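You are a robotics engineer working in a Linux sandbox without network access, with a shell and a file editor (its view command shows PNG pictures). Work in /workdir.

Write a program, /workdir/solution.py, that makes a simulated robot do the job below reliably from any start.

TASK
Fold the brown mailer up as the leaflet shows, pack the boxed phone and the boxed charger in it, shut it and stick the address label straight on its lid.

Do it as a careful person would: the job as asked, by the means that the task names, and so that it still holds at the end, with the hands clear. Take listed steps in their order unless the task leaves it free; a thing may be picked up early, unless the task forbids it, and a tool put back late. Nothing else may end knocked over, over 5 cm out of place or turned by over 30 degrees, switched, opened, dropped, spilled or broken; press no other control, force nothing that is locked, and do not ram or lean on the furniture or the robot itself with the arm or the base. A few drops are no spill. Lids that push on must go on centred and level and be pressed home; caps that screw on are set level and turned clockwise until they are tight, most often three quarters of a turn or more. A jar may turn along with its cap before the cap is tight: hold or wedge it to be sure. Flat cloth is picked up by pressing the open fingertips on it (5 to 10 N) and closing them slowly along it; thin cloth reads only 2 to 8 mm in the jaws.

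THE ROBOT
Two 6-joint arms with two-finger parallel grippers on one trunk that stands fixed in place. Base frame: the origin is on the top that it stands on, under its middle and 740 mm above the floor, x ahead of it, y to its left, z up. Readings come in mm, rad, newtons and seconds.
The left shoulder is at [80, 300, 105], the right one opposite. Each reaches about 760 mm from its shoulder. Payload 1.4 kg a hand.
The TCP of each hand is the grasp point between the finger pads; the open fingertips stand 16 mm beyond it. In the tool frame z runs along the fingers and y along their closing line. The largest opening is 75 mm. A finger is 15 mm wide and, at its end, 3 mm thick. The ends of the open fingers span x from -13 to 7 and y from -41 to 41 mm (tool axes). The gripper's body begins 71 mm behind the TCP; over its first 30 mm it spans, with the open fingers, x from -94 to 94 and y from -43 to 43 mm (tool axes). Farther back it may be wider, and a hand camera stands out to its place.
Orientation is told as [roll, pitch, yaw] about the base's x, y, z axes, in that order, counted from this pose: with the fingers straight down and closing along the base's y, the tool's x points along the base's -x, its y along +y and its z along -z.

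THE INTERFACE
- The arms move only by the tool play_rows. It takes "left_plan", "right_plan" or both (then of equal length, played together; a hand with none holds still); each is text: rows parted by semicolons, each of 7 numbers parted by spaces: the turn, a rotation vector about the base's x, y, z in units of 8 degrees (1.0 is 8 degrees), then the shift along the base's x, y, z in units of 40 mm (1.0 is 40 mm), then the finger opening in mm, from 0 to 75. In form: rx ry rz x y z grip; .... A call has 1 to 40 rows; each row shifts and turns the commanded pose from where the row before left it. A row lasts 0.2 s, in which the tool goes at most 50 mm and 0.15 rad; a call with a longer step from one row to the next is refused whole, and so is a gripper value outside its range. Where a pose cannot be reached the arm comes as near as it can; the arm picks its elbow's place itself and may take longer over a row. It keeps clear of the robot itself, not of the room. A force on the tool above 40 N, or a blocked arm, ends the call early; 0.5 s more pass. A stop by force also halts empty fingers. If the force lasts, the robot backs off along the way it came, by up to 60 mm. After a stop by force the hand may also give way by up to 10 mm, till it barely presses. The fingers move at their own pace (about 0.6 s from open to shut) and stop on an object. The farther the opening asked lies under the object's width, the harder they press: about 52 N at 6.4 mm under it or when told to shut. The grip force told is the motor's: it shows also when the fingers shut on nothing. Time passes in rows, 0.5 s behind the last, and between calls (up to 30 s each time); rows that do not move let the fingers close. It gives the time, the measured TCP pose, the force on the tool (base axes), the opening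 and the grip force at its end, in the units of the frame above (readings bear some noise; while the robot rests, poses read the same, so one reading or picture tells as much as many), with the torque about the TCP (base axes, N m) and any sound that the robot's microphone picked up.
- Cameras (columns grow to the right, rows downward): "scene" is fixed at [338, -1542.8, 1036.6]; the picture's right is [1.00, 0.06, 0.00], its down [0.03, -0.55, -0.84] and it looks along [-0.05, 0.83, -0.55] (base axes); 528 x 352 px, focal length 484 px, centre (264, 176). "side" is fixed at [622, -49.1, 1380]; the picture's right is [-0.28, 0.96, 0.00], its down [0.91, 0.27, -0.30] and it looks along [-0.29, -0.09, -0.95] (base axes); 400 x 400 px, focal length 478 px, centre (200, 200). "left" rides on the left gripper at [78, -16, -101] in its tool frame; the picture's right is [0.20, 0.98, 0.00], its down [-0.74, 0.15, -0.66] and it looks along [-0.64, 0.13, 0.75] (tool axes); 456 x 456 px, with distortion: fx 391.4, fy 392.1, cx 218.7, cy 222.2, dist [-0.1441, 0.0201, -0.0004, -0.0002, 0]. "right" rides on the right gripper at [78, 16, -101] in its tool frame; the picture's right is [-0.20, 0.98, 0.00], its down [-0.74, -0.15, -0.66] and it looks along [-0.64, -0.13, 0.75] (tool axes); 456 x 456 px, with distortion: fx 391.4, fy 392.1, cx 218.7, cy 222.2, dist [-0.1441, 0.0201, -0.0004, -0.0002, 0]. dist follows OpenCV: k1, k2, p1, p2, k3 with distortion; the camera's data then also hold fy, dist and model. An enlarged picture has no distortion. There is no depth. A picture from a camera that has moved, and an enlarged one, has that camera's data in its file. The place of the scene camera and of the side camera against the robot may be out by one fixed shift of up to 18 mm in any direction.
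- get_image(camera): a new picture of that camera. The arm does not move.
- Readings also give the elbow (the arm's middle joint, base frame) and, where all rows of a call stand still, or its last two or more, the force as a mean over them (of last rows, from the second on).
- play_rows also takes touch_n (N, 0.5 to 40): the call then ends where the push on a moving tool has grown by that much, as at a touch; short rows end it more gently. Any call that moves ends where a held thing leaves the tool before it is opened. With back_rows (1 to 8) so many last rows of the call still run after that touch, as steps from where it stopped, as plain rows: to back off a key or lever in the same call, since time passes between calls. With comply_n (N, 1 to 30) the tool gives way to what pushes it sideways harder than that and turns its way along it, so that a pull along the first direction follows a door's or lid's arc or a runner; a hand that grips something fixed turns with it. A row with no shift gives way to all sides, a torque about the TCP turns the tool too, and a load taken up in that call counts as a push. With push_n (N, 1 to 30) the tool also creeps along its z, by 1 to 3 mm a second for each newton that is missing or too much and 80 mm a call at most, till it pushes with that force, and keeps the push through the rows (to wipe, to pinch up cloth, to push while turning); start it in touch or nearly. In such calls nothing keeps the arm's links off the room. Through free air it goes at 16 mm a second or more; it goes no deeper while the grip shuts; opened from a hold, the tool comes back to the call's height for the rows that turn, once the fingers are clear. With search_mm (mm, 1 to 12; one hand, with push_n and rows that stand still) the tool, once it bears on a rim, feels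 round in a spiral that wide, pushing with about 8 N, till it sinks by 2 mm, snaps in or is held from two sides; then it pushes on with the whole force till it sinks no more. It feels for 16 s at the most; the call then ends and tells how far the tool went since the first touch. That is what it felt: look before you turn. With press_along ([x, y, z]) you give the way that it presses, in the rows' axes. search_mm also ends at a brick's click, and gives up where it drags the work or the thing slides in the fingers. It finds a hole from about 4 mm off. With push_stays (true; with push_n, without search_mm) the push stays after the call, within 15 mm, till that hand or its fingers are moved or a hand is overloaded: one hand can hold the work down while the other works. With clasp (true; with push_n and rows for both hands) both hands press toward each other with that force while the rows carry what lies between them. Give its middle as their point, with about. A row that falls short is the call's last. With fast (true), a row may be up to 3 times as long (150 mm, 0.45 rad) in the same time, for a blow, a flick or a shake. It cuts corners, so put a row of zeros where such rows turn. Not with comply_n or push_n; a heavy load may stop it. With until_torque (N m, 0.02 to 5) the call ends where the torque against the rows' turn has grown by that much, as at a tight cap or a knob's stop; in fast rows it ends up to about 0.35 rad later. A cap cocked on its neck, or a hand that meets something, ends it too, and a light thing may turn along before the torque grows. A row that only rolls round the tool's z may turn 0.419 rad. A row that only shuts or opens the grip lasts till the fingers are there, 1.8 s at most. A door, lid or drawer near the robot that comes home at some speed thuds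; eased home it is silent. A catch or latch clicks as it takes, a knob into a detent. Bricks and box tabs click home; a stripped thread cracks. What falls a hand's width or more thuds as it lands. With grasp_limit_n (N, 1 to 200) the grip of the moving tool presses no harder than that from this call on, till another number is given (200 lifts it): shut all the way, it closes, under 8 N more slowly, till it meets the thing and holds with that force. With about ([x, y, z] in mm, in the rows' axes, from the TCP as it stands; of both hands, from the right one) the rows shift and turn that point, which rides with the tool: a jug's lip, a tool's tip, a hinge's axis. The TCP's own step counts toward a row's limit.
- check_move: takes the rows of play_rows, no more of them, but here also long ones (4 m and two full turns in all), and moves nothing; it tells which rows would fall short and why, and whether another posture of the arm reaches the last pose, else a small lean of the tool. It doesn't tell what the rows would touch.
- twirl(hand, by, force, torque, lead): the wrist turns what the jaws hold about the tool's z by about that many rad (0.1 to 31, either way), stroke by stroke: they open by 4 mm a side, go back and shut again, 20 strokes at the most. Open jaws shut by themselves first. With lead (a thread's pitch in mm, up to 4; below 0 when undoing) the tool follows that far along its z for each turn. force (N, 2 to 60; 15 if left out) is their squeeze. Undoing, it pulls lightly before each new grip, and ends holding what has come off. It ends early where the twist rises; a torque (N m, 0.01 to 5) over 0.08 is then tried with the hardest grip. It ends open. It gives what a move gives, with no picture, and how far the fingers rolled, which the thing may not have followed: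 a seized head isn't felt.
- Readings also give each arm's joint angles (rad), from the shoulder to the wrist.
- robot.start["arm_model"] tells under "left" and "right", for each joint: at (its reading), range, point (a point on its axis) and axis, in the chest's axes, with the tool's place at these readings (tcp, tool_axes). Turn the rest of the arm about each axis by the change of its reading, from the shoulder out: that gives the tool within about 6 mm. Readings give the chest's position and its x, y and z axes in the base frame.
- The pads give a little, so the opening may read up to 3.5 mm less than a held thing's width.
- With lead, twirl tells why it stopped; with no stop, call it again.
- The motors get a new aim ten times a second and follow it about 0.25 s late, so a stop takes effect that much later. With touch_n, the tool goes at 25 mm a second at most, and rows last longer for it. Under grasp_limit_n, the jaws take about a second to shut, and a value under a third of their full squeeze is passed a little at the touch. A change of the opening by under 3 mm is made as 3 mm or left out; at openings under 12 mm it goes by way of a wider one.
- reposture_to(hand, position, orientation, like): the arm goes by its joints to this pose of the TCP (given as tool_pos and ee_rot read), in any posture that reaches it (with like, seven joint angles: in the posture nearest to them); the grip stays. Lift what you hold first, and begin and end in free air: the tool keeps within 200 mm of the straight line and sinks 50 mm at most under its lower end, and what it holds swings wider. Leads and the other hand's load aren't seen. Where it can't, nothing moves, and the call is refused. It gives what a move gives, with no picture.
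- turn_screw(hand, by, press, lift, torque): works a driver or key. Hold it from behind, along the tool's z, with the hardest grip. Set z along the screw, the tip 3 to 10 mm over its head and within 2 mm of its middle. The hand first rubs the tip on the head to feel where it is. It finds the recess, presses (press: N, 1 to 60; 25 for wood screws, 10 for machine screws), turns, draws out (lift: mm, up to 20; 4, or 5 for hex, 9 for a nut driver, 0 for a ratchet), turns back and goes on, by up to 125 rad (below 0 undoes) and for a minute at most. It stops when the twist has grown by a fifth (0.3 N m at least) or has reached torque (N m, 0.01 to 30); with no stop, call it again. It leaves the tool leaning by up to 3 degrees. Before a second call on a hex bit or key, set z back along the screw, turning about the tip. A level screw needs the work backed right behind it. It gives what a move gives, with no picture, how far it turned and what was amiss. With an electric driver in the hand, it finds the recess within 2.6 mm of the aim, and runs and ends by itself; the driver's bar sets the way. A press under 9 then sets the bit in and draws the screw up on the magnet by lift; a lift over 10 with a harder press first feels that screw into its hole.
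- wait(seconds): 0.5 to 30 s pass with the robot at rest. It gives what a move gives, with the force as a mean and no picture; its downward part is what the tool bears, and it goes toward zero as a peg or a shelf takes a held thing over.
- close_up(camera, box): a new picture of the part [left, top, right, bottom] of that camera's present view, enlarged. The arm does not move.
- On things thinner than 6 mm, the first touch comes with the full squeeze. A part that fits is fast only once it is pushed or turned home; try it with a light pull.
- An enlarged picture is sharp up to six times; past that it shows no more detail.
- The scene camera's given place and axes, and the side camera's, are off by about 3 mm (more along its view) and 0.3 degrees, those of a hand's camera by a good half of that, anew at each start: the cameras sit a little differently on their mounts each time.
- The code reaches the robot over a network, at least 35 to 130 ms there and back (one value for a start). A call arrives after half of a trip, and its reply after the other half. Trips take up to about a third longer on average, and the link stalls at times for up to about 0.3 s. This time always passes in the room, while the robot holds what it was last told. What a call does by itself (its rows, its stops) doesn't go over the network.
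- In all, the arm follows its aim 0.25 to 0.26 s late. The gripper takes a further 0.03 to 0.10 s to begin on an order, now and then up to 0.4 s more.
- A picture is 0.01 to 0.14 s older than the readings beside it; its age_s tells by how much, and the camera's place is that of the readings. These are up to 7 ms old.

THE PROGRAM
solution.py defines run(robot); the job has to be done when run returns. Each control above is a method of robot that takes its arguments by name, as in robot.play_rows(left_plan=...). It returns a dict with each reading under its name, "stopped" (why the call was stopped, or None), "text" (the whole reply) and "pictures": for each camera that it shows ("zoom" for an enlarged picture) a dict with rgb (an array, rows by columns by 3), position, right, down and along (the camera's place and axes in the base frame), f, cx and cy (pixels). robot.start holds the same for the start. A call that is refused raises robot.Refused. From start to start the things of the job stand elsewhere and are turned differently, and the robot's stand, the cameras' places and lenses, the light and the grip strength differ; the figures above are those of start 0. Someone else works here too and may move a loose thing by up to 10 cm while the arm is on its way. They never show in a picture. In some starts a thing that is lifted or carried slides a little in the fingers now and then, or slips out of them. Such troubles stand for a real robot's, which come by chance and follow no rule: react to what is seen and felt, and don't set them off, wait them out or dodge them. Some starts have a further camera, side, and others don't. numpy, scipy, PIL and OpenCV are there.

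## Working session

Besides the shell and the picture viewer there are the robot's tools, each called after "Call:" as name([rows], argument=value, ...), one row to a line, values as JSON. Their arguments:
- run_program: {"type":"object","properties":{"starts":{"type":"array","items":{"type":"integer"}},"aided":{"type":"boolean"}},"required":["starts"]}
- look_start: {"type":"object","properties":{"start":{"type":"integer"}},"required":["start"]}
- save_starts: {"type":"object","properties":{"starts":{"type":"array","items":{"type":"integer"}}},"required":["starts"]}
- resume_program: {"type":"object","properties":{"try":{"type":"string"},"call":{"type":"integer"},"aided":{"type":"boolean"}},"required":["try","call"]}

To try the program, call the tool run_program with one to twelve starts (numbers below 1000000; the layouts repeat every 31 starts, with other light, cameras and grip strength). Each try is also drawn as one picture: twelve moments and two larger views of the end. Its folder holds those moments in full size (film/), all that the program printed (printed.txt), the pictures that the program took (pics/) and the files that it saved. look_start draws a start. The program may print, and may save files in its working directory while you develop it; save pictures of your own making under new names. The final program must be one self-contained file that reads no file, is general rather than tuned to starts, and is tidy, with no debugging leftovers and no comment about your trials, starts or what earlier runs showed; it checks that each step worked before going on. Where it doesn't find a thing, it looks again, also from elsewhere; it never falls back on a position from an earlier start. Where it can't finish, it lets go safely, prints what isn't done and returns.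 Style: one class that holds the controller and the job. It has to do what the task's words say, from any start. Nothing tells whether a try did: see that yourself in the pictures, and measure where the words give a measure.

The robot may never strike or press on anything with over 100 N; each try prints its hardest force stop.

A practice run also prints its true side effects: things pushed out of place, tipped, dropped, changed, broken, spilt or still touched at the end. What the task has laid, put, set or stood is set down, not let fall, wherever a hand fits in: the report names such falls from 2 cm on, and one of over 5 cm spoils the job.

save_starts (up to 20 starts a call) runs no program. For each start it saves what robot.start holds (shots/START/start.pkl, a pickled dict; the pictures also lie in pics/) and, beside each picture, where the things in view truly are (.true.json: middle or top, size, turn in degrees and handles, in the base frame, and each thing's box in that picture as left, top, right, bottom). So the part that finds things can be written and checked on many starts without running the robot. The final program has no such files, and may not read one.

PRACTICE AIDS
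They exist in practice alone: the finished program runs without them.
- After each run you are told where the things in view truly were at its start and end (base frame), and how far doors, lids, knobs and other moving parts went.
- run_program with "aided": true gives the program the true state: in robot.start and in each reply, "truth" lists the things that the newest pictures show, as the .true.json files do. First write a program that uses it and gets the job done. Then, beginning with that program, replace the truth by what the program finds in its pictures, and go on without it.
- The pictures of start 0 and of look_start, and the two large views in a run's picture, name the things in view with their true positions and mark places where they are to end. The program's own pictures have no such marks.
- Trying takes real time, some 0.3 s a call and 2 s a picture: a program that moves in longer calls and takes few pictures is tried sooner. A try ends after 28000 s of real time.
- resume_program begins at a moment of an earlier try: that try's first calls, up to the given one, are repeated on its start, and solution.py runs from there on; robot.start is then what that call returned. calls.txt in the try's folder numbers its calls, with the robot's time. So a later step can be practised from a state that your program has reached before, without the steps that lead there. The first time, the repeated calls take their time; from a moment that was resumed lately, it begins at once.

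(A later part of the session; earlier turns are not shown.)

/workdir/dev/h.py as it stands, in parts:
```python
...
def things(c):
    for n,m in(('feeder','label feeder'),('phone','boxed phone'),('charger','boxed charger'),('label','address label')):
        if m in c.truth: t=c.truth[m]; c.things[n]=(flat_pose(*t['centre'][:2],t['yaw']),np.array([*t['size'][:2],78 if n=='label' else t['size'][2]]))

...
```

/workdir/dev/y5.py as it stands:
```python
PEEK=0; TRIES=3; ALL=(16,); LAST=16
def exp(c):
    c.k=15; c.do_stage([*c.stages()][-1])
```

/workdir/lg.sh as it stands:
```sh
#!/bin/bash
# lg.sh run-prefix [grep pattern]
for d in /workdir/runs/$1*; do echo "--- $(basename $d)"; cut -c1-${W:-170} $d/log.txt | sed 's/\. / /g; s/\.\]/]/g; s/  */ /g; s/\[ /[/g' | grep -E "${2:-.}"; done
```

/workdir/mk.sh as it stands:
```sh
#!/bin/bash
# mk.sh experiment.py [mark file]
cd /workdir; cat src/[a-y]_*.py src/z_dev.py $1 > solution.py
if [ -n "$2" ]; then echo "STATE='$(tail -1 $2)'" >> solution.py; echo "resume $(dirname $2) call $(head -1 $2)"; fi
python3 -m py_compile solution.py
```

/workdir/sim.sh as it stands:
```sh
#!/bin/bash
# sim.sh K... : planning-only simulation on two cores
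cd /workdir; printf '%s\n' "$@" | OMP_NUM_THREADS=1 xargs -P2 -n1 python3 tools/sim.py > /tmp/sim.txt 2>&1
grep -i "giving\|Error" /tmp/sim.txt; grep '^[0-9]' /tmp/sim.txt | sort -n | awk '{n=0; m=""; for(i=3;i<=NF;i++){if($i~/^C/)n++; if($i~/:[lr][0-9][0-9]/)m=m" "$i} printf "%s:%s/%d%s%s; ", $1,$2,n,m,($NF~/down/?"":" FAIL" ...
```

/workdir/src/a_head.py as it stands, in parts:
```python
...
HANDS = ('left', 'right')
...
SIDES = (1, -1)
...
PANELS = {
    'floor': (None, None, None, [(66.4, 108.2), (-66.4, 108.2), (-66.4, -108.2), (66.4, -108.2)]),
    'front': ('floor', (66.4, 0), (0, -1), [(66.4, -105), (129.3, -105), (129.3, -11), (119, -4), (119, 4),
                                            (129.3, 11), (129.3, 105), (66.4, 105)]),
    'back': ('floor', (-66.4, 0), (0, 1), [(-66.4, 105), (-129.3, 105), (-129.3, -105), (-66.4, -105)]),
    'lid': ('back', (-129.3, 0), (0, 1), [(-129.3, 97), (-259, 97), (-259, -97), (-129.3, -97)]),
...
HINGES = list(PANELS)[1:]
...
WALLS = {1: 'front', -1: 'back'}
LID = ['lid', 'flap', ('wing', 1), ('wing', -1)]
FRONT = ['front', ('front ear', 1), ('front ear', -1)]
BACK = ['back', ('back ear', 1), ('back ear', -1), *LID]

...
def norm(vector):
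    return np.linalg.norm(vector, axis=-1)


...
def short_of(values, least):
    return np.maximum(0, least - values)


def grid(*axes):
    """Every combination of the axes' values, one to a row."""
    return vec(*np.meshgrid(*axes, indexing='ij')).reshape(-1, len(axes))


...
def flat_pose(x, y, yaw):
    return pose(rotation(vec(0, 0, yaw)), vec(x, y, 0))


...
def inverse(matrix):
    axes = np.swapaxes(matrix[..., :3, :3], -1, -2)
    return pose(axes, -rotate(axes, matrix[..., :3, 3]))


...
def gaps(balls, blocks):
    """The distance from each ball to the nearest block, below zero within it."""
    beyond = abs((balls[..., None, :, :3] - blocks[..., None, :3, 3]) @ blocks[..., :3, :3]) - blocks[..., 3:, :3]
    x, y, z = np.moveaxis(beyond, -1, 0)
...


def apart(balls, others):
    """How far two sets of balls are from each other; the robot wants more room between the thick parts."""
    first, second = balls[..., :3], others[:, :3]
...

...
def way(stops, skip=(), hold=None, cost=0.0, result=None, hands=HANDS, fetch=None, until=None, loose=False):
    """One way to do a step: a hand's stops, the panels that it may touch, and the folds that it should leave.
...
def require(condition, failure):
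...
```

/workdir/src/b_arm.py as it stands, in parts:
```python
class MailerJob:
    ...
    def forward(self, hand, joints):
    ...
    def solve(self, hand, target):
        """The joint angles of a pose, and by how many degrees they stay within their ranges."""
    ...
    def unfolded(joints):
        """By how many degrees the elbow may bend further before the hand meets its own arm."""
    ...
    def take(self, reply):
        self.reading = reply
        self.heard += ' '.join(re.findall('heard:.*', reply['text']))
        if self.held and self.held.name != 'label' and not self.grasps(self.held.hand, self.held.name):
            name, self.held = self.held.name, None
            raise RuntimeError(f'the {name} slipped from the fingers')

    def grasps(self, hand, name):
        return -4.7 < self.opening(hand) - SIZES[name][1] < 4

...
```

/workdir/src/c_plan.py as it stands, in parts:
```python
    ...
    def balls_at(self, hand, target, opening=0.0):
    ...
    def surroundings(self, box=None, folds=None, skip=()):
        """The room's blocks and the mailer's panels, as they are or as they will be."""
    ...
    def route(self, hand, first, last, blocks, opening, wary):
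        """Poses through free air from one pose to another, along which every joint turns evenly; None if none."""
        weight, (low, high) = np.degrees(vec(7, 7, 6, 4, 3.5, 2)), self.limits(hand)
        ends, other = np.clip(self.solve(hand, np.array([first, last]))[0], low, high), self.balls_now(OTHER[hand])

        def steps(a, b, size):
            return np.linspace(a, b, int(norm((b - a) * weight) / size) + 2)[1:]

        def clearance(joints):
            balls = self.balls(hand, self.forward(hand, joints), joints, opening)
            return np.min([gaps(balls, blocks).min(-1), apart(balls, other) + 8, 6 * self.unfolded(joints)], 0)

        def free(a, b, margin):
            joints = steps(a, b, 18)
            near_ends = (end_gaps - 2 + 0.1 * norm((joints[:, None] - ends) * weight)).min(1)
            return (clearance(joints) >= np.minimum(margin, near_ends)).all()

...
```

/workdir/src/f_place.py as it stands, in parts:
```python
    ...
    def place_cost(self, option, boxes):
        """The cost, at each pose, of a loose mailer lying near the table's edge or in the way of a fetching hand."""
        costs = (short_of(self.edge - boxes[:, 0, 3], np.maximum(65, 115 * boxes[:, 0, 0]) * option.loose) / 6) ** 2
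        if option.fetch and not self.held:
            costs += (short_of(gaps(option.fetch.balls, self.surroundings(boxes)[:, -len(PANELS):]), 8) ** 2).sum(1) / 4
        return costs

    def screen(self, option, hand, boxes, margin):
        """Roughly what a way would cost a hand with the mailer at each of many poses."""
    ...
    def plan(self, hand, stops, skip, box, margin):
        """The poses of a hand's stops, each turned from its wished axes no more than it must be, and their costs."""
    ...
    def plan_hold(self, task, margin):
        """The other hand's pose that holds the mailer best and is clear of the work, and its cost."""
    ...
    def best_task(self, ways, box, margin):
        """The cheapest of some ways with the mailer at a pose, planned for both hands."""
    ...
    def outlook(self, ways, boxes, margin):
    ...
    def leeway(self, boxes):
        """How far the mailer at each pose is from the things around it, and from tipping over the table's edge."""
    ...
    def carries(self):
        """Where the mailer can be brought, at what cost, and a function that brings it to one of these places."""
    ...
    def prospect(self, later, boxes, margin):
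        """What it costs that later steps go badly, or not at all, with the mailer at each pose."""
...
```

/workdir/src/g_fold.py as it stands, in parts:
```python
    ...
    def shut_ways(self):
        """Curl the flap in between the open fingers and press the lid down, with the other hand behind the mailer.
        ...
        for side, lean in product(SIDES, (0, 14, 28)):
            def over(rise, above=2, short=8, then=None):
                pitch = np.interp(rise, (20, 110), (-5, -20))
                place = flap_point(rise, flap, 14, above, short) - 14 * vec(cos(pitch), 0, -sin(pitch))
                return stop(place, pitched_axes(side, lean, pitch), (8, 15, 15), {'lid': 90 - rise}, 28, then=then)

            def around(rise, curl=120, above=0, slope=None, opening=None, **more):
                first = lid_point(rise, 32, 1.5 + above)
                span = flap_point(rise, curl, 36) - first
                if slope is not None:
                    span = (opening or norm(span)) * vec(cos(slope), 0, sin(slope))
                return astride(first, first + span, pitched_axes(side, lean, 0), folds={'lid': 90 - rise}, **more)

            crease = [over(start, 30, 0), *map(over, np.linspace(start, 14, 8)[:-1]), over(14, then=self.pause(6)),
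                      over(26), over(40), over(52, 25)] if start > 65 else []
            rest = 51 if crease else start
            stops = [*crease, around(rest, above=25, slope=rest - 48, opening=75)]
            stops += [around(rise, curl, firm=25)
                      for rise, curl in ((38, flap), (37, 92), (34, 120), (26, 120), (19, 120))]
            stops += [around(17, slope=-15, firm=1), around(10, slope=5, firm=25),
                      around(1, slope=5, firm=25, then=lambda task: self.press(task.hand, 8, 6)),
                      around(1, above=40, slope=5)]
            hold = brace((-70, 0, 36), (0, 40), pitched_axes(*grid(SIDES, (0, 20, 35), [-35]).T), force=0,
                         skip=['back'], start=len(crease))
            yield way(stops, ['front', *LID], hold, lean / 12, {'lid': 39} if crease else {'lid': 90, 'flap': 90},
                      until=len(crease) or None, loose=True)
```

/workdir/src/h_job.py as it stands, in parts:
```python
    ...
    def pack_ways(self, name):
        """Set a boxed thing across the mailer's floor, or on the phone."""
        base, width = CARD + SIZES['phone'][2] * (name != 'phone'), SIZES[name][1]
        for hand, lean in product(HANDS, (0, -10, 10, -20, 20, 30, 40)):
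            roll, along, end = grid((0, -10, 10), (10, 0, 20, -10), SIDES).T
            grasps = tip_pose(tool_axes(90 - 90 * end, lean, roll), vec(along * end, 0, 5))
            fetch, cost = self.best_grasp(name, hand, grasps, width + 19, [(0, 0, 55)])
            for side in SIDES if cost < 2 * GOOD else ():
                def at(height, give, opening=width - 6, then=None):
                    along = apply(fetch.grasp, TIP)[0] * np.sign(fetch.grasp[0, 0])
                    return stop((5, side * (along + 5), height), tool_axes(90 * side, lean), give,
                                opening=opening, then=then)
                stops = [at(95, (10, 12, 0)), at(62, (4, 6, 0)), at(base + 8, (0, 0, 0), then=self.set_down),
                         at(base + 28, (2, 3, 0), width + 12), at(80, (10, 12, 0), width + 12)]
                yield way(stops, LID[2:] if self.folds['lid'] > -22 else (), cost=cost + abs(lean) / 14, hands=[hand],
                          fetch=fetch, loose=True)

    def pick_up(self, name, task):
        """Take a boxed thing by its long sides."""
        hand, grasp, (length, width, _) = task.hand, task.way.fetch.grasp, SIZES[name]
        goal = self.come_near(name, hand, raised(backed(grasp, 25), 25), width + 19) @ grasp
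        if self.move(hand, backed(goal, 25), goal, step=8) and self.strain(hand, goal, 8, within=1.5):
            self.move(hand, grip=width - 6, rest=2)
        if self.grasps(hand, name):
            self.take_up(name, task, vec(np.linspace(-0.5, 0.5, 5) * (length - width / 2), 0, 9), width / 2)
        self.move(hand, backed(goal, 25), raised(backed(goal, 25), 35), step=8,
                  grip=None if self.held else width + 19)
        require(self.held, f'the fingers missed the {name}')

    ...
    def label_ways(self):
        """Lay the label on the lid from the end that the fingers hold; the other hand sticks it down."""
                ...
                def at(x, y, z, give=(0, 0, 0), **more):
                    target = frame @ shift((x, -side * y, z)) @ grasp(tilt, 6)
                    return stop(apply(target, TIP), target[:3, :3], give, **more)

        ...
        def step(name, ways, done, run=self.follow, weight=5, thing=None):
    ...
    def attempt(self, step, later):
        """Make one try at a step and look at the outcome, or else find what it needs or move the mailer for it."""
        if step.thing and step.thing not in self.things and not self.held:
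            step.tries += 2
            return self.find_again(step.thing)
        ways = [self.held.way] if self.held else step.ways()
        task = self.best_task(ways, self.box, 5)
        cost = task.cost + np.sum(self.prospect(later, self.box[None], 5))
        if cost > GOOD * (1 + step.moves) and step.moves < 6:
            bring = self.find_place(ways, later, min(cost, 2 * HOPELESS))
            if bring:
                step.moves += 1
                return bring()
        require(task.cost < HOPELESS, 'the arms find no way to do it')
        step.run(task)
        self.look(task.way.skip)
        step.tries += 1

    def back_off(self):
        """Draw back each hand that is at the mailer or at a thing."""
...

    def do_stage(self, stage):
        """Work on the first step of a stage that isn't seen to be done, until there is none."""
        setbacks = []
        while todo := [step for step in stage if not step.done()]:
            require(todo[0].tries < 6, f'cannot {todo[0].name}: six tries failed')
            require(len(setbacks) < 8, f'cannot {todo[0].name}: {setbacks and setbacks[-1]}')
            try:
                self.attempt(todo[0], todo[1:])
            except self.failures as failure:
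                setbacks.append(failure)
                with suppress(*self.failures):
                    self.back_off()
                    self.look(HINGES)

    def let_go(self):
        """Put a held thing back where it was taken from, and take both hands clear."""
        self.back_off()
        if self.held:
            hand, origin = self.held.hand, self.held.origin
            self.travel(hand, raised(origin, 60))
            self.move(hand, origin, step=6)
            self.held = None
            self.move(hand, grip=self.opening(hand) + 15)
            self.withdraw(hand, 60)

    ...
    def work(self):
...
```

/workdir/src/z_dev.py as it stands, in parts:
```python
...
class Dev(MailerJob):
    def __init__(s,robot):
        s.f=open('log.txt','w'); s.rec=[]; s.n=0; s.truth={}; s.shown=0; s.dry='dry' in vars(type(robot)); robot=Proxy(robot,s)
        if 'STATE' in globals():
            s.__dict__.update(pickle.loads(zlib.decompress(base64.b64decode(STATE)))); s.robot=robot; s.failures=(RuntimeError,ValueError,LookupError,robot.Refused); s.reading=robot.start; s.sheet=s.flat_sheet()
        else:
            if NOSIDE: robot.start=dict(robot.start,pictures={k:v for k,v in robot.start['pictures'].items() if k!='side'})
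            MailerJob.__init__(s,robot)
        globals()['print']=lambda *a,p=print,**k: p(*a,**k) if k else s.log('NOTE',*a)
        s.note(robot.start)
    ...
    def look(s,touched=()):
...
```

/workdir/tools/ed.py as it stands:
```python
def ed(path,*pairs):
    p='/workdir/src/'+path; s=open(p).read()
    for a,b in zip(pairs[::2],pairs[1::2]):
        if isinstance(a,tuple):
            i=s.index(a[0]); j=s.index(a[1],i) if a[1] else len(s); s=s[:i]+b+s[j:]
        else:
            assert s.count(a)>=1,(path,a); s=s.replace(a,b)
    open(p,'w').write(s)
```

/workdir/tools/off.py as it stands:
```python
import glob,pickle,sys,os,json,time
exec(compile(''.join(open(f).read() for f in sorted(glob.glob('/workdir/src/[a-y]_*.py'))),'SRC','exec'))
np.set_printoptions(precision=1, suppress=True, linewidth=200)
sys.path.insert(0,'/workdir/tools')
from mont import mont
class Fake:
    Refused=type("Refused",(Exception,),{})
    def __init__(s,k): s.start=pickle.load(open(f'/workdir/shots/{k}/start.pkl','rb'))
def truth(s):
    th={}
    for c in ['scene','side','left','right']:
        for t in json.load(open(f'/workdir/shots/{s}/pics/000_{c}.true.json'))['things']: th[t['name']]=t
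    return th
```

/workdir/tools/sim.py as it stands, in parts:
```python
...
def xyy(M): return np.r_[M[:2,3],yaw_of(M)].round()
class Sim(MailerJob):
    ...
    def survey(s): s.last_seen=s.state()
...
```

```bash
cd /workdir; cat > /tmp/t2.py <<'E'
import sys
src=open('/workdir/tools/sim.py').read().split("if __name__")[0]; exec(src)
k=int(sys.argv[1]); c=Sim(k); c.survey()
c.folds.update({n:90 for n in HINGES}); c.folds.update({'lid':-35,'flap':70,('wing',1):95,('wing',-1):95}); c.fast={('inner',1),('inner',-1)}
for s in SIDES: c.folds['rim',s]=81; c.folds['inner',s]=99
print('label at',xyy(c.things['label']),'edge',c.edge)
L=[*c.label_ways()]; print([(w.hands[0][0],round(w.cost,1)) for w in L])
S=[*c.shut_ways()]; P=[[*c.pack_ways(n)] for n in('phone','charger')]
G=grid(range(220,360,20),range(-400,400,40),range(-180,180,15)); B=flat_pose(*G.T); ok=c.leeway(B)>3; G,B=G[ok],B[ok]
s=c.outlook(S,B,9); p=np.maximum(*[c.outlook(w,B,9) for w in P]); l0=c.outlook(L,B,9)
c.folds.update({'lid':90,'flap':90}); l=c.outlook(L,B,9)
for name,v in(('shut',s),('pack',p),('label open',l0),('label',l),('shut+label',np.maximum(s,l)),('all',np.max([s,l,p],0))):
    print(name,(v<10).sum(),[(G[i].astype(int).tolist(),round(v[i])) for i in np.argsort(v)[:5]], 'yaws',sorted(set(G[v<10,2].astype(int).tolist())))
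E
for k in 24 15; do python3 /tmp/t2.py $k | sed 's/, /,/g'; done
```

```text
label at [243.  87. -10.] edge 410
[('l',np.float64(0.0)),('l',np.float64(0.0)),('l',np.float64(0.9)),('l',np.float64(0.9)),('l',np.float64(4.2)),('l',np.float64(4.2)),('l',np.float64(5.1)),('l',np.float64(5.1)),('r',np.float64(0.0)),('r',np.float64(0.0)),('r',np.float64(0.9)),('r',np.float64(0.9)),('r',np.float64(4.2)),('r',np.float64(4.2)),('r',np.float64(5.1)),('r',np.float64(5.1))]
shut 75 [([320,-320,-75],2),([320,-240,-60],2),([320,-120,-45],2),([340,-240,-60],2),([340,-280,-75],2)] yaws [-105,-90,-75,-60,-45,-30,-15,90]
pack 1101 [([280,-160,-45],0),([280,-120,-120],0),([280,-120,-105],0),([280,-120,-90],0),([280,-120,-75],0)] yaws [-180,-165,-150,-135,-120,-105,-90,-75,-60,-45,-30,-15,0,15,30,45,60,75,90,105,120,135,150,165]
label open 491 [([340,240,-30],0),([340,240,-45],0),([260,280,0],0),([340,280,-15],0),([300,280,-15],0)] yaws [-180,-165,-150,-135,-45,-30,-15,0,15,30,45,60,120,135,150,165]
label 632 [([340,-80,-15],0),([340,-80,0],0),([340,-80,15],0),([340,280,-15],0),([220,-120,-30],0)] yaws [-180,-165,-150,-135,-120,-60,-45,-30,-15,0,15,30,45,60,120,135,150,165]
shut+label 25 [([300,-200,-45],2),([300,-160,-45],2),([320,-240,-60],2),([340,-200,-60],2),([320,-160,-45],2)] yaws [-60,-45,-30,-15]
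all 25 [([340,-200,-60],2),([320,-160,-45],2),([300,-200,-45],2),([320,-240,-60],2),([300,-160,-45],2)] yaws [-60,-45,-30,-15]
label at [252. 181.   9.] edge 365
[('l',np.float64(0.8)),('l',np.float64(0.8)),('l',np.float64(1.7)),('l',np.float64(1.7)),('l',np.float64(4.2)),('l',np.float64(4.2)),('l',np.float64(5.1)),('l',np.float64(5.1)),('r',np.float64(0.0)),('r',np.float64(0.0)),('r',np.float64(0.9)),('r',np.float64(0.9)),('r',np.float64(4.2)),('r',np.float64(4.2)),('r',np.float64(5.1)),('r',np.float64(5.1))]
shut 22 [([300,-200,-75],3),([300,-200,-60],3),([300,-160,-60],3),([300,-360,-105],3),([280,-120,-45],3)] yaws [-105,-90,-75,-60,-45]
pack 787 [([260,-40,-135],0),([280,-160,165],0),([280,-120,-180],0),([280,-120,-165],0),([260,-80,135],0)] yaws [-180,-165,-150,-135,-120,-105,-90,-75,-60,-45,-30,-15,0,15,30,45,60,75,90,105,120,135,150,165]
label open 485 [([240,-40,15],0),([240,-40,0],0),([300,-80,15],0),([300,-80,0],0),([240,-80,-15],0)] yaws [-180,-165,-150,-135,-30,-15,0,15,30,45,60,120,135,150,165]
label 627 [([220,-80,15],0),([220,-40,-15],0),([220,-40,-165],0),([220,-40,-180],0),([260,-40,-15],0)] yaws [-180,-165,-150,-135,-120,-75,-60,-45,-30,-15,0,15,30,45,60,120,135,150,165]
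shut+label 7 [([280,-120,-45],4),([280,-200,-45],5),([280,-160,-45],7),([300,-200,-45],9),([300,-160,-45],9)] yaws [-45]
all 7 [([280,-120,-45],4),([280,-200,-45],5),([280,-160,-45],7),([300,-120,-45],9),([300,-160,-45],9)] yaws [-45]
```

```bash
cd /workdir; cat > /tmp/e3.py <<'E'
exec(open('/workdir/tools/ed.py').read())
ed('g_fold.py',"""            def over(rise, above=2, short=8, then=None):
                pitch = np.interp(rise, (20, 110), (-5, -20))
""","""            def over(rise, above=2, then=None):
                pitch, short = np.interp(rise, (20, 110), (-5, -20)), np.interp(rise, (80, 115), (7, -2))
""","over(start, 30, 0)","over(start, 30)")
ed('h_job.py',"cost = task.cost + np.sum(self.prospect(later, self.box[None], 5))","cost = task.cost + np.min([self.prospect(later, self.box[None], margin) for margin in (5, 9)])")
E
python3 /tmp/e3.py; sed -i 's/TRIES=3/TRIES=1/' dev/y5.py; ./mk.sh dev/y5.py runs/106_start204/mark_16.txt
cat > /tmp/t3.py <<'E'
import sys
src=open('/workdir/tools/sim.py').read().split("if __name__")[0]; exec(src)
k=int(sys.argv[1]); c=Sim(k); c.survey()
c.folds.update({n:90 for n in HINGES}); c.folds.update({'lid':-35,'flap':70,('wing',1):95,('wing',-1):95}); c.fast={('inner',1),('inner',-1)}
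for s in SIDES: c.folds['rim',s]=81; c.folds['inner',s]=99
del c.things['phone'],c.things['charger']
S=[*c.shut_ways()]
G=grid(range(240,360,30),range(-360,361,120),range(-90,91,30)); B=flat_pose(*G.T); ok=(c.leeway(B)>3)&(c.place_cost(S[0],B)<7); G,B=G[ok],B[ok]
for g,b in zip(G,B):
    best=None
    for w in S:
        for h in HANDS:
            r=c.screen(Record(**dict(vars(w),hold=None)),h,b[None],5)[0]
            if best is None or r<best[0]: best=(r,w,h)
    r,w,h=best; poses,costs=c.plan(h,w.stops,w.skip,b,5); t=Record(way=w,hand=h,box=b,poses=poses); hc=c.plan_hold(t,5)[1]
    print(g.astype(int).tolist(),h[0],f'{costs.max():.0f}@{costs.argmax()} h{hc:.0f}',end='; ')
E
python3 /tmp/t3.py 24 | sed 's/, /,/g'
```

```text
resume runs/106_start204 call 484
[240,-360,-90] r 12@3 h1; [240,-360,60] r 2@0 h190081; [240,-360,90] r 4@0 h442887; [240,-240,-90] l 44175@17 h1218; [240,-240,-60] r 2@0 h1; [240,-240,90] r 12@3 h173216; [240,-120,-90] l 8420@17 h1990; [240,-120,-60] r 9@0 h1; [240,-120,-30] l 3413@17 h1; [240,-120,0] r 22@17 h600; [240,-120,30] r 1020@17 h1035; [240,-120,60] r 1523@0 h4393; [240,-120,90] r 114@17 h42469; [240,240,-90] l 1170@0 h172938; [240,240,90] r 44092@17 h1897; [270,-360,-90] r 1@0 h1; [270,-360,-60] r 235@17 h1; [270,-360,-30] r 801@0 h1; [270,-360,0] r 763@17 h2251; [270,-360,60] r 1@0 h184720; [270,-360,90] r 3@0 h446223; [270,-240,-90] r 3@0 h1; [270,-240,-60] r 1@0 h1; [270,-240,0] l 13@0 h409; [270,-240,60] r 234@17 h48144; [270,-240,90] r 1@0 h175253; [270,-120,-90] l 14732@17 h1786; [270,-120,-60] r 4@0 h1; [270,-120,-30] l 8962@17 h1; [270,-120,0] r 78@17 h15; [270,-120,30] r 1588@17 h516; [270,-120,60] r 1685@17 h3129; [270,-120,90] r 49@17 h42947; [270,240,-90] l 1293@0 h174835; [270,240,60] l 90@17 h40; [270,240,90] l 813@17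 h32; [300,-360,-90] r 1@0 h1; [300,-360,-60] r 96@17 h1; [300,-360,-30] r 698@17 h1; [300,-360,0] r 955@17 h2365; [300,-360,30] r 129@17 h27926; [300,-360,60] r 1@0 h180803; [300,-360,90] r 1@0 h452896; [300,-240,-90] r 1@0 h1; [300,-240,-60] r 1@0 h1; [300,-240,-30] r 130@17 h1; [300,-240,0] r 956@17 h1; [300,-240,30] r 696@17 h1422; [300,-240,60] r 95@17 h46204; [300,-240,90] r 1@0 h179128; [300,-120,-90] r 3@0 h1; [300,-120,-60] r 0@0 h1; [300,-120,-30] r 1@0 h1; [300,-120,0] l 4291@17 h1; [300,-120,30] r 2265@17 h92; [300,-120,60] r 1864@17 h3020; [300,-120,90] r 2@17 h45095; [300,240,-90] l 967@0 h178839; [300,240,60] l 126@17 h26; [300,240,90] l 478@17 h2; [330,-360,-90] r 0@0 h1; [330,-360,-60] r 80@17 h1; [330,-360,60] r 0@0 h179190; [330,-360,90] r 0@0 h462443; [330,-240,-90] r 0@0 h1; [330,-240,-60] r 0@0 h1; [330,-240,60] r 79@17 h45126; [330,-240,90] r 0@0 h184966; [330,-120,-90] l 14942@17 h2083; [330,-120,-60] r 0@0 h1; [330,-120,60] r 2730@17 h3495; [330,-120,90] r 1@17 h47940; [330,240,-90] l 1075@0 h184665; [330,240,60] l 181@17 h25; [330,240,90] l 227@17 h1; 
```

Call:
resume_program(try="106_start204", call=484, aided=true)

```text
start 204: the program ran to its end; ended at 1239 s after 40 calls; force stops 0; side effects: none; picture: runs/108_start204/film.png
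truly, at the start (base frame, mm): brown mailer middle [260.0, -190.0, 2.0], turned 110.0 degrees; boxed phone middle [315.0, -612.0, 9.0], turned -95.0 degrees; brown mailer inside top [256.0, -191.0, 3.0], turned 110.0 degrees; boxed charger middle [194.0, -588.0, 10.0], turned -41.0 degrees; address label middle [176.0, 144.0, 75.0], turned 107.0 degrees; brown mailer left front ear middle [396.0, -284.0, 2.0], turned to -0.0 degrees (shut 90.0, open 0.0); brown mailer left outer wall middle [307.0, -321.0, 2.0], turned to 0.0 degrees (shut 90.0, open 0.0); brown mailer left wall top middle [319.0, -354.0, 2.0], turned to 0.0 degrees (shut 90.0, open 0.0); brown mailer left inner wall middle [330.0, -386.0, 2.0], turned to 0.0 degrees (shut 90.0, open 0.0); brown mailer front wall middle [352.0, -156.0, 2.0], turned to 0.0 degrees (shut 90.0, open 0.0); brown mailer left back ear middle [214.0, -349.0, 2.0], turned to 0.0 degrees (shut 90.0, open 0.0); brown mailer back wall middle [167.0, -223.0, 2.0], turned to -0.0 degrees (shut 90.0, open 0.0); brown mailer right front ear middle [305.0, -30.0, 2.0], turned to -0.0 degrees (shut 90.0, open 0.0); brown mailer left lid wing middle [116.0, -369.0, 2.0], turned to 0.0 degrees (shut 90.0, open 0.0); label feeder middle [140.0, 133.0, 38.0], turned 107.0 degrees; brown mailer right outer wall middle [212.0, -58.0, 2.0], turned to 0.0 degrees (shut 90.0, open 0.0)
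truly, at the end (base frame, mm): brown mailer middle [321.0, -237.0, 2.0], turned 37.0 degrees; boxed phone middle [329.0, -235.0, 12.0], turned -142.0 degrees; brown mailer inside top [319.0, -234.0, 3.0], turned 37.0 degrees; boxed charger middle [326.0, -236.0, 31.0], turned -143.0 degrees; address label middle [176.0, 144.0, 75.0], turned 107.0 degrees; brown mailer tuck flap middle [357.0, -285.0, 130.0], turned to 71.2 degrees (shut 90.0, open 0.0); brown mailer left lid wing middle [247.0, -296.0, 88.0], turned to 95.7 degrees (shut 90.0, open 0.0); brown mailer left wall top middle [238.0, -301.0, 65.0], turned to 83.8 degrees (shut 90.0, open 0.0); brown mailer left front ear middle [260.0, -330.0, 32.0], turned to 89.6 degrees (shut 90.0, open 0.0); label feeder middle [140.0, 133.0, 38.0], turned 107.0 degrees; brown mailer left outer wall middle [235.0, -303.0, 33.0], turned to 89.6 degrees (shut 90.0, open 0.0); brown mailer left inner wall middle [241.0, -299.0, 34.0], turned to 95.5 degrees (shut 90.0, open 0.0); brown mailer lid middle [312.0, -226.0, 105.0], turned to 50.2 degrees (shut 90.0, open 0.0); brown mailer front wall middle [362.0, -290.0, 33.0], turned to 89.5 degrees (shut 90.0, open 0.0); brown mailer right lid wing middle [396.0, -181.0, 88.0], turned to 97.6 degrees (shut 90.0, open 0.0); brown mailer back wall middle [281.0, -185.0, 33.0], turned to 91.1 degrees (shut 90.0, open 0.0)
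truly, parts that move: brown mailer left front ear turns from 90 (shut) to 0 (open) degrees: -0 at the start, -0 to 89.6 on the way, 89.6 at the end; brown mailer left outer wall turns from 90 (shut) to 0 (open) degrees: 0 at the start, 0 to 89.6 on the way, 89.6 at the end; brown mailer left wall top turns from 90 (shut) to 0 (open) degrees: 0 at the start, 0 to 83.8 on the way, 83.8 at the end; brown mailer left inner wall turns from 90 (shut) to 0 (open) degrees: 0 at the start, 0 to 95.6 on the way, 95.5 at the end; brown mailer front wall turns from 90 (shut) to 0 (open) degrees: 0 at the start, 0 to 90.4 on the way, 89.5 at the end; brown mailer left back ear turns from 90 (shut) to 0 (open) degrees: 0 at the start, 0 to 0 on the way, 0 at the end; brown mailer back wall turns from 90 (shut) to 0 (open) degrees: -0 at the start, -0 to 91.2 on the way, 91.1 at the end; brown mailer right front ear turns from 90 (shut) to 0 (open) degrees: -0 at the start, -0 to -0 on the way, -0 at the end
```

```bash
cd /workdir; W=150 ./lg.sh 108
```

```text
--- 108_start204
== 16 shut the lid #485 1171s
#485 1171s carry r[66 -55 36] to [325 -238 -54]
 T#495 1201s [321 -238 -53] err [-1 3 0] 
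#495 1201s do r cost 3.1/1.2 hold [-70 -0 36] z [0.6 0 -0.8]
 #499 1210s s1 r[-156 1 176] lag[-1 -1 -1] F[-2 -1 3] w30 box[2 -1 -0] flap=74
 #501 1212s s2 r[-121 1 191] lag[-0 -1 1] F[-3 2 3] w30 box[2 -1 -0] flap=81 lid=-26
 #503 1214s s3 r[-81 1 195] lag[-1 -1 -0] F[-1 -2 1] w30 box[2 -1 -0] back=91 flap=88 lid=-10
 #505 1216s s4 r[-40 1 188] lag[-4 -1 -2] F[-1 1 5] w30 box[2 -1 -0] flap=92 lid=9
 #507 1218s s5 r[-5 1 174] lag[-6 -1 -2] F[0 0 4] w30 box[2 -1 -0] flap=89 lid=26
 #509 1219s s6 r[22 1 151] lag[-5 -1 -3] F[0 0 4] w30 box[2 -1 -0] flap=87 lid=41
 #511 1221s s7 r[44 1 120] lag[-6 -1 -2] F[2 -1 4] w27 flap=76 lid=61
 #514 1229s s8 r[54 1 83] lag[-5 -1 -1] F[0 0 3] w27 flap=71 lid=81
 #516 1231s s9 r[45 1 108] lag[-3 -1 0] F[2 2 2] w27 lid=70
 #518 1232s s10 r[31 2 135] lag[-4 -2 1] F[1 -1 -0] w27 lid=56
 #520 1234s s11 r[16 1 178] lag[-0 -1 1] F[2 2 2] w27 lid=50
 T#524 1239s [321 -237 -53] lid=50
EXC KeyboardInterrupt() exp:2100>do_stage:1912>attempt:2087>attempt:1894>follow:2074
end #524 1239s real 82 cpu 13
```

```bash
cd /workdir; sed -i 's/np.maximum(65, 115 \* boxes/np.maximum(65, 95 * boxes/' src/f_place.py; cat > /tmp/t4.py <<'E'
import sys
src=open('/workdir/tools/sim.py').read().split("if __name__")[0]; exec(src)
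c=Sim(24); c.survey()
c.folds.update({n:90 for n in HINGES}); c.folds.update({'lid':-28,'flap':70,('wing',1):92,('wing',-1):92}); c.fast={('inner',1),('inner',-1)}
for s in SIDES: c.folds['rim',s]=81; c.folds['inner',s]=99
del c.things['phone'],c.things['charger']; c.finished={'phone','charger'}
c.box=flat_pose(326,-100,155)
B,costs,bring=c.carries(); S=[*c.shut_ways()]; L=[*c.label_ways()]
s=c.outlook(S,B,9); l=c.outlook(L,B,9)
for i in np.argsort(np.minimum(costs,200)+s+np.minimum(l/2,20))[:6]: print(xyy(B[i]),costs[i].round(),s[i].round(),l[i].round())
for i in np.argsort(np.minimum(costs,200)+s+l)[:6]: print(xyy(B[i]),costs[i].round(),s[i].round(),l[i].round())
E
python3 /tmp/t4.py
```

```text
[ 326. -370.  -85.] 9.0 2.0 54.0
[ 326. -310.  -75.] 9.0 2.0 366.0
[ 311. -370.  -85.] 9.0 2.0 70.0
[ 326. -190.  -55.] 9.0 2.0 313.0
[ 326. -250.  -65.] 9.0 2.0 44.0
[ 326. -130.  -45.] 9.0 2.0 391.0
[ 266. -370.   45.] 5.0 42.0 0.0
[ 296. -160.  155.] 4.0 44.0 0.0
[ 266. -160.   25.] 5.0 40.0 5.0
[281. -70. 125.] 5.0 40.0 7.0
[ 236. -130.   45.] 5.0 41.0 6.0
[ 251. -190.    5.] 6.0 45.0 1.0
```

```bash
cd /workdir; cat > /tmp/e4.py <<'E'
exec(open('/workdir/tools/ed.py').read())
ed('a_head.py',"LID = ['lid', 'flap', ('wing', 1), ('wing', -1)]\n","LID = ['lid', 'flap', ('wing', 1), ('wing', -1)]\nSHUT = {'lid': 90, 'flap': 90}\n")
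ed('g_fold.py',"""{'lid': 39} if crease else {'lid': 90, 'flap': 90},
                      until=""","""{'lid': 39} if crease else SHUT,
                      until=""")
ed('h_job.py',"target[:3, :3], give, **more)","target[:3, :3], give, SHUT, **more)")
ed('f_place.py',"""            costs += (short_of(gaps(option.fetch.balls, self.surroundings(boxes)[:, -len(PANELS):]), 8) ** 2).sum(1) / 4
""","""            panels = self.surroundings(boxes, option.stops[0].folds)[:, -len(PANELS):]
            costs += (short_of(gaps(option.fetch.balls, panels), 8) ** 2).sum(1) / 4
""")
E
python3 /tmp/e4.py; python3 /tmp/t4.py | head -6; ./sim.sh 24 15 21 6 9 2 27 28; for k in 24 15 21 6 9 2; do grep "^$k " /tmp/sim.txt | sed 's/.*fofl/fofl/' ; done
```

```text
[ 326. -100.   15.] 5.0 7.0 0.0
[ 326. -160.  -45.] 9.0 2.0 1.0
[ 326. -190.  -45.] 9.0 2.0 1.0
[ 311. -190.  -45.] 9.0 2.0 1.0
[ 296. -190.  -45.] 9.0 2.0 1.0
[ 326. -220.  -55.] 9.0 2.0 2.0
2:43s/6; 6:29s/7 stla:l16; 9:38s/8; 15:38s/10; 21:53s/6 pach:r27; 24:44s/7; 27:39s/10; 28:46s/10; fofl:l0 Cr[326 -100 155] fowi:r1 fowi:l8 Cr[326 -130 -125] Cr[326 -160 -45] paph:r0 pach:r0 shli:r2 shli:r2 stla:r0 prladodown:r0
fofl:l0 Cr[253 -364 -10] fowi:l1 Cr[283 -364 -140] fowi:l1 Cr[283 -184 -40] paph:r0 pach:r0 shli:r3 shli:r3 stla:l4 prladodown:r0
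fofl:l1 Cr[309 -102 157] fowi:r1 fowi:l2 Cr[324 -72 17] paph:r1 pach:r27 shli:l4 shli:l4 stla:r0 prladodown:r0
fofl:r0 fowi:r1 fowi:l2 Cl[278 73 113] Cl[293 103 63] paph:r1 pach:l2 shli:l3 shli:l1 stla:l16 prladodown:l0
fofl:l0 Cr[256 -379 -7] fowi:l1 Cr[286 -349 -137] fowi:l1 Cr[301 -109 -37] paph:r0 pach:r0 shli:r2 shli:r2 stla:r0 prladodown:r0
fofl:l1 Cr[326 -78 159] fowi:r1 fowi:l2 Cr[326 -18 29] paph:r0 pach:r0 shli:l2 shli:l2 stla:l2 prladodown:l0
```

```bash
cd /workdir; cat > /tmp/t5.py <<'E'
import sys
src=open('/workdir/tools/sim.py').read().split("if __name__")[0]; exec(src)
class S2(Sim):
    def follow(s,task):
        if task.cost>9:
            p,cs=s.plan(task.hand,task.way.stops,task.way.skip,s.box,5)
            print(s.k,s.name,xyy(s.box),task.hand,'way',round(task.way.cost,1),'stops',cs.round(),'place',s.place_cost(task.way,s.box[None]),'hold',task.hold is not None and s.plan_hold(task,5)[1],'room',s.solve(task.hand,p)[1].round())
        Sim.follow(s,task)
for k in sys.argv[1:]: S2(int(k)).work()
E
(python3 /tmp/t5.py 21 & python3 /tmp/t5.py 6; wait)
```

```text
6 stla [293. 103.  63.] left way 11.9 stops [0. 0. 0. 0. 1. 1. 4. 0.] place [0.] hold 0.40726050672694925 room [11.  7.  7.  5.  4.  4.  3.  5.]
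21 pach [324. -72.  17.] right way 2.0 stops [ 0.  2. 25.  5.  1.] place [0.7] hold False room [19. 24. 20. 22. 13.]
```

```bash
cd /workdir; cat > /tmp/t6.py <<'E'
import sys
src=open('/workdir/tools/sim.py').read().split("if __name__")[0]; exec(src)
c=Sim(21); c.survey()
c.folds.update({n:90 for n in HINGES}); c.folds.update({'lid':-28,'flap':70,('wing',1):92,('wing',-1):92}); c.fast={('inner',1),('inner',-1)}
for s in SIDES: c.folds['rim',s]=81; c.folds['inner',s]=99
del c.things['phone']; c.finished={'phone'}; c.box=flat_pose(324,-72,17)
for w in c.pack_ways('charger'):
    h=w.hands[0]; p,cs=c.plan(h,w.stops,w.skip,c.box,5); b=c.balls_at(h,p[2],w.stops[2].opening); bl=c.surroundings(c.box,{},w.skip)
    G=np.array([gaps(b[4:],bl[i:i+1]) for i in range(len(bl))]); i,j=np.unravel_index(G.argmin(),G.shape)
    print(h,round(w.cost,1),cs.round(),'z',(inverse(c.box)@p[2])[:3,2],'gap',G.min().round(),([0]*(len(bl)-len(PANELS))+list(PANELS))[i],j+4,c.screen(w,h,c.box[None],5).round())
print(c.best_task([*c.pack_ways('charger')],c.box,5).cost)
E
python3 /tmp/t6.py
```

```text
right 5.2 [ 0.  0. 19.  4.  0.] z [ 0.  0. -1.] gap -3.0 ('wing', -1) 21 [6.]
right 5.2 [ 0.  0. 19.  4.  0.] z [ 0.  0. -1.] gap -3.0 ('wing', 1) 20 [6.]
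right 2.3 [ 0.  1. 26. 15.  0.] z [ 0.   0.2 -1. ] gap -5.0 ('wing', -1) 28 [3.]
right 2.3 [ 0.  1. 26. 15.  0.] z [-0.  -0.2 -1. ] gap -5.0 ('wing', 1) 29 [3.]
right 2.0 [ 0.  2. 25.  5.  1.] z [ 0.   0.3 -0.9] gap -2.0 ('rim', -1) 21 [3.]
right 2.0 [ 0.  4. 25.  5.  1.] z [-0.  -0.3 -0.9] gap -2.0 ('rim', 1) 20 [3.]
26.750948235146424
```

```bash
cd /workdir; cat > /tmp/e5.py <<'E'
exec(open('/workdir/tools/ed.py').read())
ed('h_job.py',("                yield way(stops, LID[2:] if","\n\n    def pick_up"),"                yield way(stops, LID[2:], cost=cost + abs(lean) / 14, hands=[hand], fetch=fetch, loose=True)")
E
python3 /tmp/e5.py; for k in 195 197 199 201 202 203 204 205 206 208 209; do echo "#### $k"; awk '/^== /{if($2>=14)exit; st=$2; n=0; next} / do /{n++; if(n>1)print st": REDO "$0} /SETBACK|>>|seek|latch|skid|hold F|TILT| q[0-9]|calib/{ if($0!~/held thing left|click/) print st": "$0}' runs/106_start$k/log.txt | sed 's/\. / /g; s/\.\]/]/g; s/  */ /g; s/\[ /[/g' | cut -c1-150; done
```

```text
#### 195
: calib 14 18
5: T#174 396s q0.77 [322 -88 153] err [-1 3 -0] be-=-34(-5)
5: T#191 445s q0.77 [321 -87 153] err [-0 3 -0] front=83 fe-=91
6: T#210 498s q0.76 [321 -87 153] err [-0 3 -0] be-=86
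#### 197
: calib 13 18
2: >> #104 231s the left forearm leant on something, up to 12 N
4: >> #149 334s stopped in row 2 (right hand): the force on the tool passed its limit at 40 N
4: REDO #155 354s do l cost 0.0/0.0 hold [-22 25 7] z [0 0 -1]
#### 199
4: >> #156 328s stopped in row 2 (left hand): the force on the tool passed its limit at 40 N
5: T#176 378s q0.79 [310 -31 -153] back=84 be-=-35
5: T#194 428s q0.79 [310 -31 -152] front=82 fe+=90
7: >> #243 550s stopped in row 7 (right hand): the force on the tool passed its limit at 44 N
#### 201
#### 202
2: >> #106 235s the left forearm leant on something, up to 12 N
4: hold skid [-5 -2 -7]
7: >> #239 554s stopped in row 10 (left hand): the force on the tool passed its limit at 41 N
7: latch [-98 20] F0 w23.0 | [-98 20] F-0 w23.0 | [-100 18] F12 w8.9 box[-1 7 -1] fe-=90 o-=90 r-=72 i-=108 front=88 be-=90 back=84 | [-101 18] F10 w9
7: REDO #267 590s do l cost 0.6/0.0 hold [30 40 7] z [0 0 -1]
#### 203
3: >> #116 273s the left forearm leant on something, up to 5 N
#### 204
1: REDO #77 176s do l cost 2.4/0.8 hold [-45 -22 7] z [0.2 0.1 -1 ]
6: hold skid [1 5 -6]
#### 205
: calib 13 18
4: >> #146 341s stopped in row 2 (left hand): the force on the tool passed its limit at 40 N
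#### 206
: calib 13 18
4: >> #147 344s stopped in row 2 (left hand): the force on the tool passed its limit at 40 N
5: >> #160 386s the right upper arm leant on something, up to 7 N
#### 208
: calib 11 18
3: >> #119 267s the right forearm leant on something, up to 4 N
11: >> #364 815s left hand out of reach: row 1 (row 1: joint 4 at its end (1 is at the shoulder); short by 6.0 mm and 0.017 rad)
#### 209
1: REDO #80 181s do l cost 3.0/0.8 hold [-45 -22 7] z [0.1 0.2 -1 ]
6: T#222 538s q0.79 [325 -85 142] be-=85
```

```bash
cd /workdir; cat > /tmp/e6.py <<'E'
exec(open('/workdir/tools/ed.py').read())
ed('h_job.py',('    def do_stage(','    def let_go('),'''    def do_stage(self, stage):
        """Work on the first step of a stage that isn't seen to be done, until there is none.

        After a setback, the work goes on only once the mailer has been seen again.
        """
        setbacks, unsure = [], False
        while todo := [step for step in stage if not step.done()] or stage[-1:] * unsure:
            require(todo[0].tries < 6, f'cannot {todo[0].name}: six tries failed')
            require(len(setbacks) < 8, f'cannot {todo[0].name}: {setbacks and setbacks[-1]}')
            try:
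                if unsure:
                    self.back_off()
                    self.look(HINGES)
                else:
                    self.attempt(todo[0], todo[1:])
                unsure = False
            except self.failures as failure:
                setbacks.append(failure)
                unsure = True

''')
ed('b_arm.py',"        if self.held and self.held.name != 'label' and not self.grasps(","        if self.holds_box() and not self.grasps(",
"    def grasps(self","    def holds_box(self):\n        return self.held and self.held.name != 'label'\n\n    def grasps(self")
ed('c_plan.py',('        """Poses through free air','\n        weight'),'''        """Poses through free air from one pose to another, along which every joint turns evenly; None if none.

        A boxed thing in the hand is kept over the table where that can be done.
        """''',
("        def clearance(joints):","        def free("),'''        def clearance(joints):
            tools = self.forward(hand, joints)
            balls, inset = self.balls(hand, tools, joints, opening), np.maximum(5, self.edge - 30 - tools[:, 0, 3])
            return np.min([gaps(balls, blocks).min(-1), apart(balls, other) + 8, 6 * self.unfolded(joints),
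                           *[inset] * bool(self.holds_box() and hand == self.held.hand)], 0)

''')
ed('z_dev.py',"            if NOSIDE: robot.start","            if any(norm(np.subtract(p,t['centre'][:2]))<4 for p in NOSIDE for t in robot.start.get('truth',[]) if t['name']=='brown mailer'): robot.start")
E
python3 /tmp/e6.py; cat > dev/y4.py <<'E'
PEEK=0; TRIES=6; NOSIDE=((305,-149),(282,-210))
E
./mk.sh dev/y4.py; cat tools/dry.py | head -40; (python3 tools/dry.py 16 2>&1 | tail -5 &  python3 tools/dry.py 24 2>&1 | tail -5; wait)
```

```text
# dry run of solution.py on a perfect, contact-free robot with a perfect job: python3 tools/dry.py START
import sys,os,pickle,json,numpy as np
k=int(sys.argv[1]); G={}; os.makedirs(f'/tmp/dry{k}',exist_ok=True); os.chdir(f'/tmp/dry{k}'); exec(open('/workdir/solution.py').read(),G)
from scipy.spatial.transform import Rotation as Rot
WALL={0:632,4:728,6:780,13:636,19:540,21:648,30:572,7:480}
class Robot:
    dry=1
    class Refused(Exception): pass
    def __init__(s):
        s.start=pickle.load(open(f'/workdir/shots/{k}/start.pkl','rb')); th={}
        for c in ['scene','side','left','right']:
            for t in json.load(open(f'/workdir/shots/{k}/pics/000_{c}.true.json'))['things']: th[t['name']]=t
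        s.j=G['MailerJob'](s); s.P={h:s.j.read_pose(h) for h in G['HANDS']}; s.r=dict(s.start,text=''); s.start['truth']=list(th.values())
    def upd(s):
        for h,P in s.P.items():
            q=s.j.solve(h,P)[0]; s.r[h+'_joint angles']=np.insert(q,2,0); s.r[h+'_tool_pos']=P[:3,3].copy(); s.r[h+'_ee_rot']=Rot.from_matrix(P[:3,:3]@G['TOOL_DOWN']).as_euler('xyz')
    def play_rows(s,left_plan=None,right_plan=None,**kw):
        s.r=dict(s.r)
        for h,p in(('left',left_plan),('right',right_plan)):
            for row in (p.split(';') if p else []):
                v=np.array(row.split(),float); assert np.linalg.norm(v[:3])*8<8.6 and np.linalg.norm(v[3:6])<1.25 and 0<=v[6]<=75,row
                s.P[h]=G['pose'](G['rotation'](v[:3]*8)@s.P[h][:3,:3],s.P[h][:3,3]+v[3:6]*40); s.r[h+'_gripper_width']=v[6]+5*(v[6] in(40,50))
        s.r['time']+=0.5+0.2*len((left_plan or right_plan).split(';')); s.upd(); return s.r
    def check_move(s,**k): return dict(text='ok')
    def wait(s,seconds): s.r['time']+=seconds; return s.r
    def close_up(s,camera,box): return dict(s.r,pictures={'zoom':s.start['pictures'][camera]})
    def get_image(s,camera): return dict(s.r,pictures={camera:s.start['pictures'][camera]})
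D=G['Dev']; J=G['MailerJob']
def survey(s):
    try: J.survey(s)
    except RuntimeError as e: s.log('SURVEY',e)
    s.errors={k:v*0 for k,v in s.errors.items()}; s.anchor('left','right')
    m=s.truth['brown mailer']; s.box=G['flat_pose'](*m['centre'][:2],G['wrap'](m['yaw']-90,180)); s.sync(G['LOOKS'].keys()-{'stuck label'}); s.edge={6:365,15:365,13:398}.get(k,410); s.wall=WALL.get(k,436); s.truth={}; s.last_seen=s.state()
    s.robot.r.start['truth']=[]; s.robot.r.r.pop('truth',None)
    s.q=[]
    try: J.look(s); s.log('look',s.q,J.in_place(s)); s.folds['lid']=90; s.last_seen=s.state(); J.look(s)
    except RuntimeError as e: s.log('LOOK',e,s.q)
    s.log(s.match_thing('stuck label',[s.snap('side')],s.box))
    s.folds=dict.fromkeys(s.folds,0.); s.box=G['flat_pose'](*m['centre'][:2],G['wrap'](m['yaw']-90,180)); s.last_seen=s.state()
def look(s,touched=()): s.clear_view(s.mailer_points()[::6]); s.box,s.folds=G["unpack"](s.state()); s.last_seen=s.state()
look ['0.63', '0.63', '0.68'] True
NOTE Giving up: ('side', 'fixed camera').
NOTE Not done: folding the mailer, packing the phone, packing the charger, shutting the mailer, sticking the label on straight.
end #132 229s real 42 cpu 42

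  in hand #415 1102s ['side', 'scene', 'left'] 0.11 [ 10.8 -16.2  12.5]
  in hand #417 1108s ['side', 'scene', 'left', 'left'] 0.11 [ 10.8 -16.2  12.5]
#429 1132s do r cost 0.0/0.0
end #433 1156s real 98 cpu 98
```

```bash
cd /workdir; rm -rf old/src_ctx11a; cp -r src old/src_ctx11a; (./sim.sh $(seq 0 30) > /tmp/sim_out.txt 2>&1 &)
```

```text
(no output)
```

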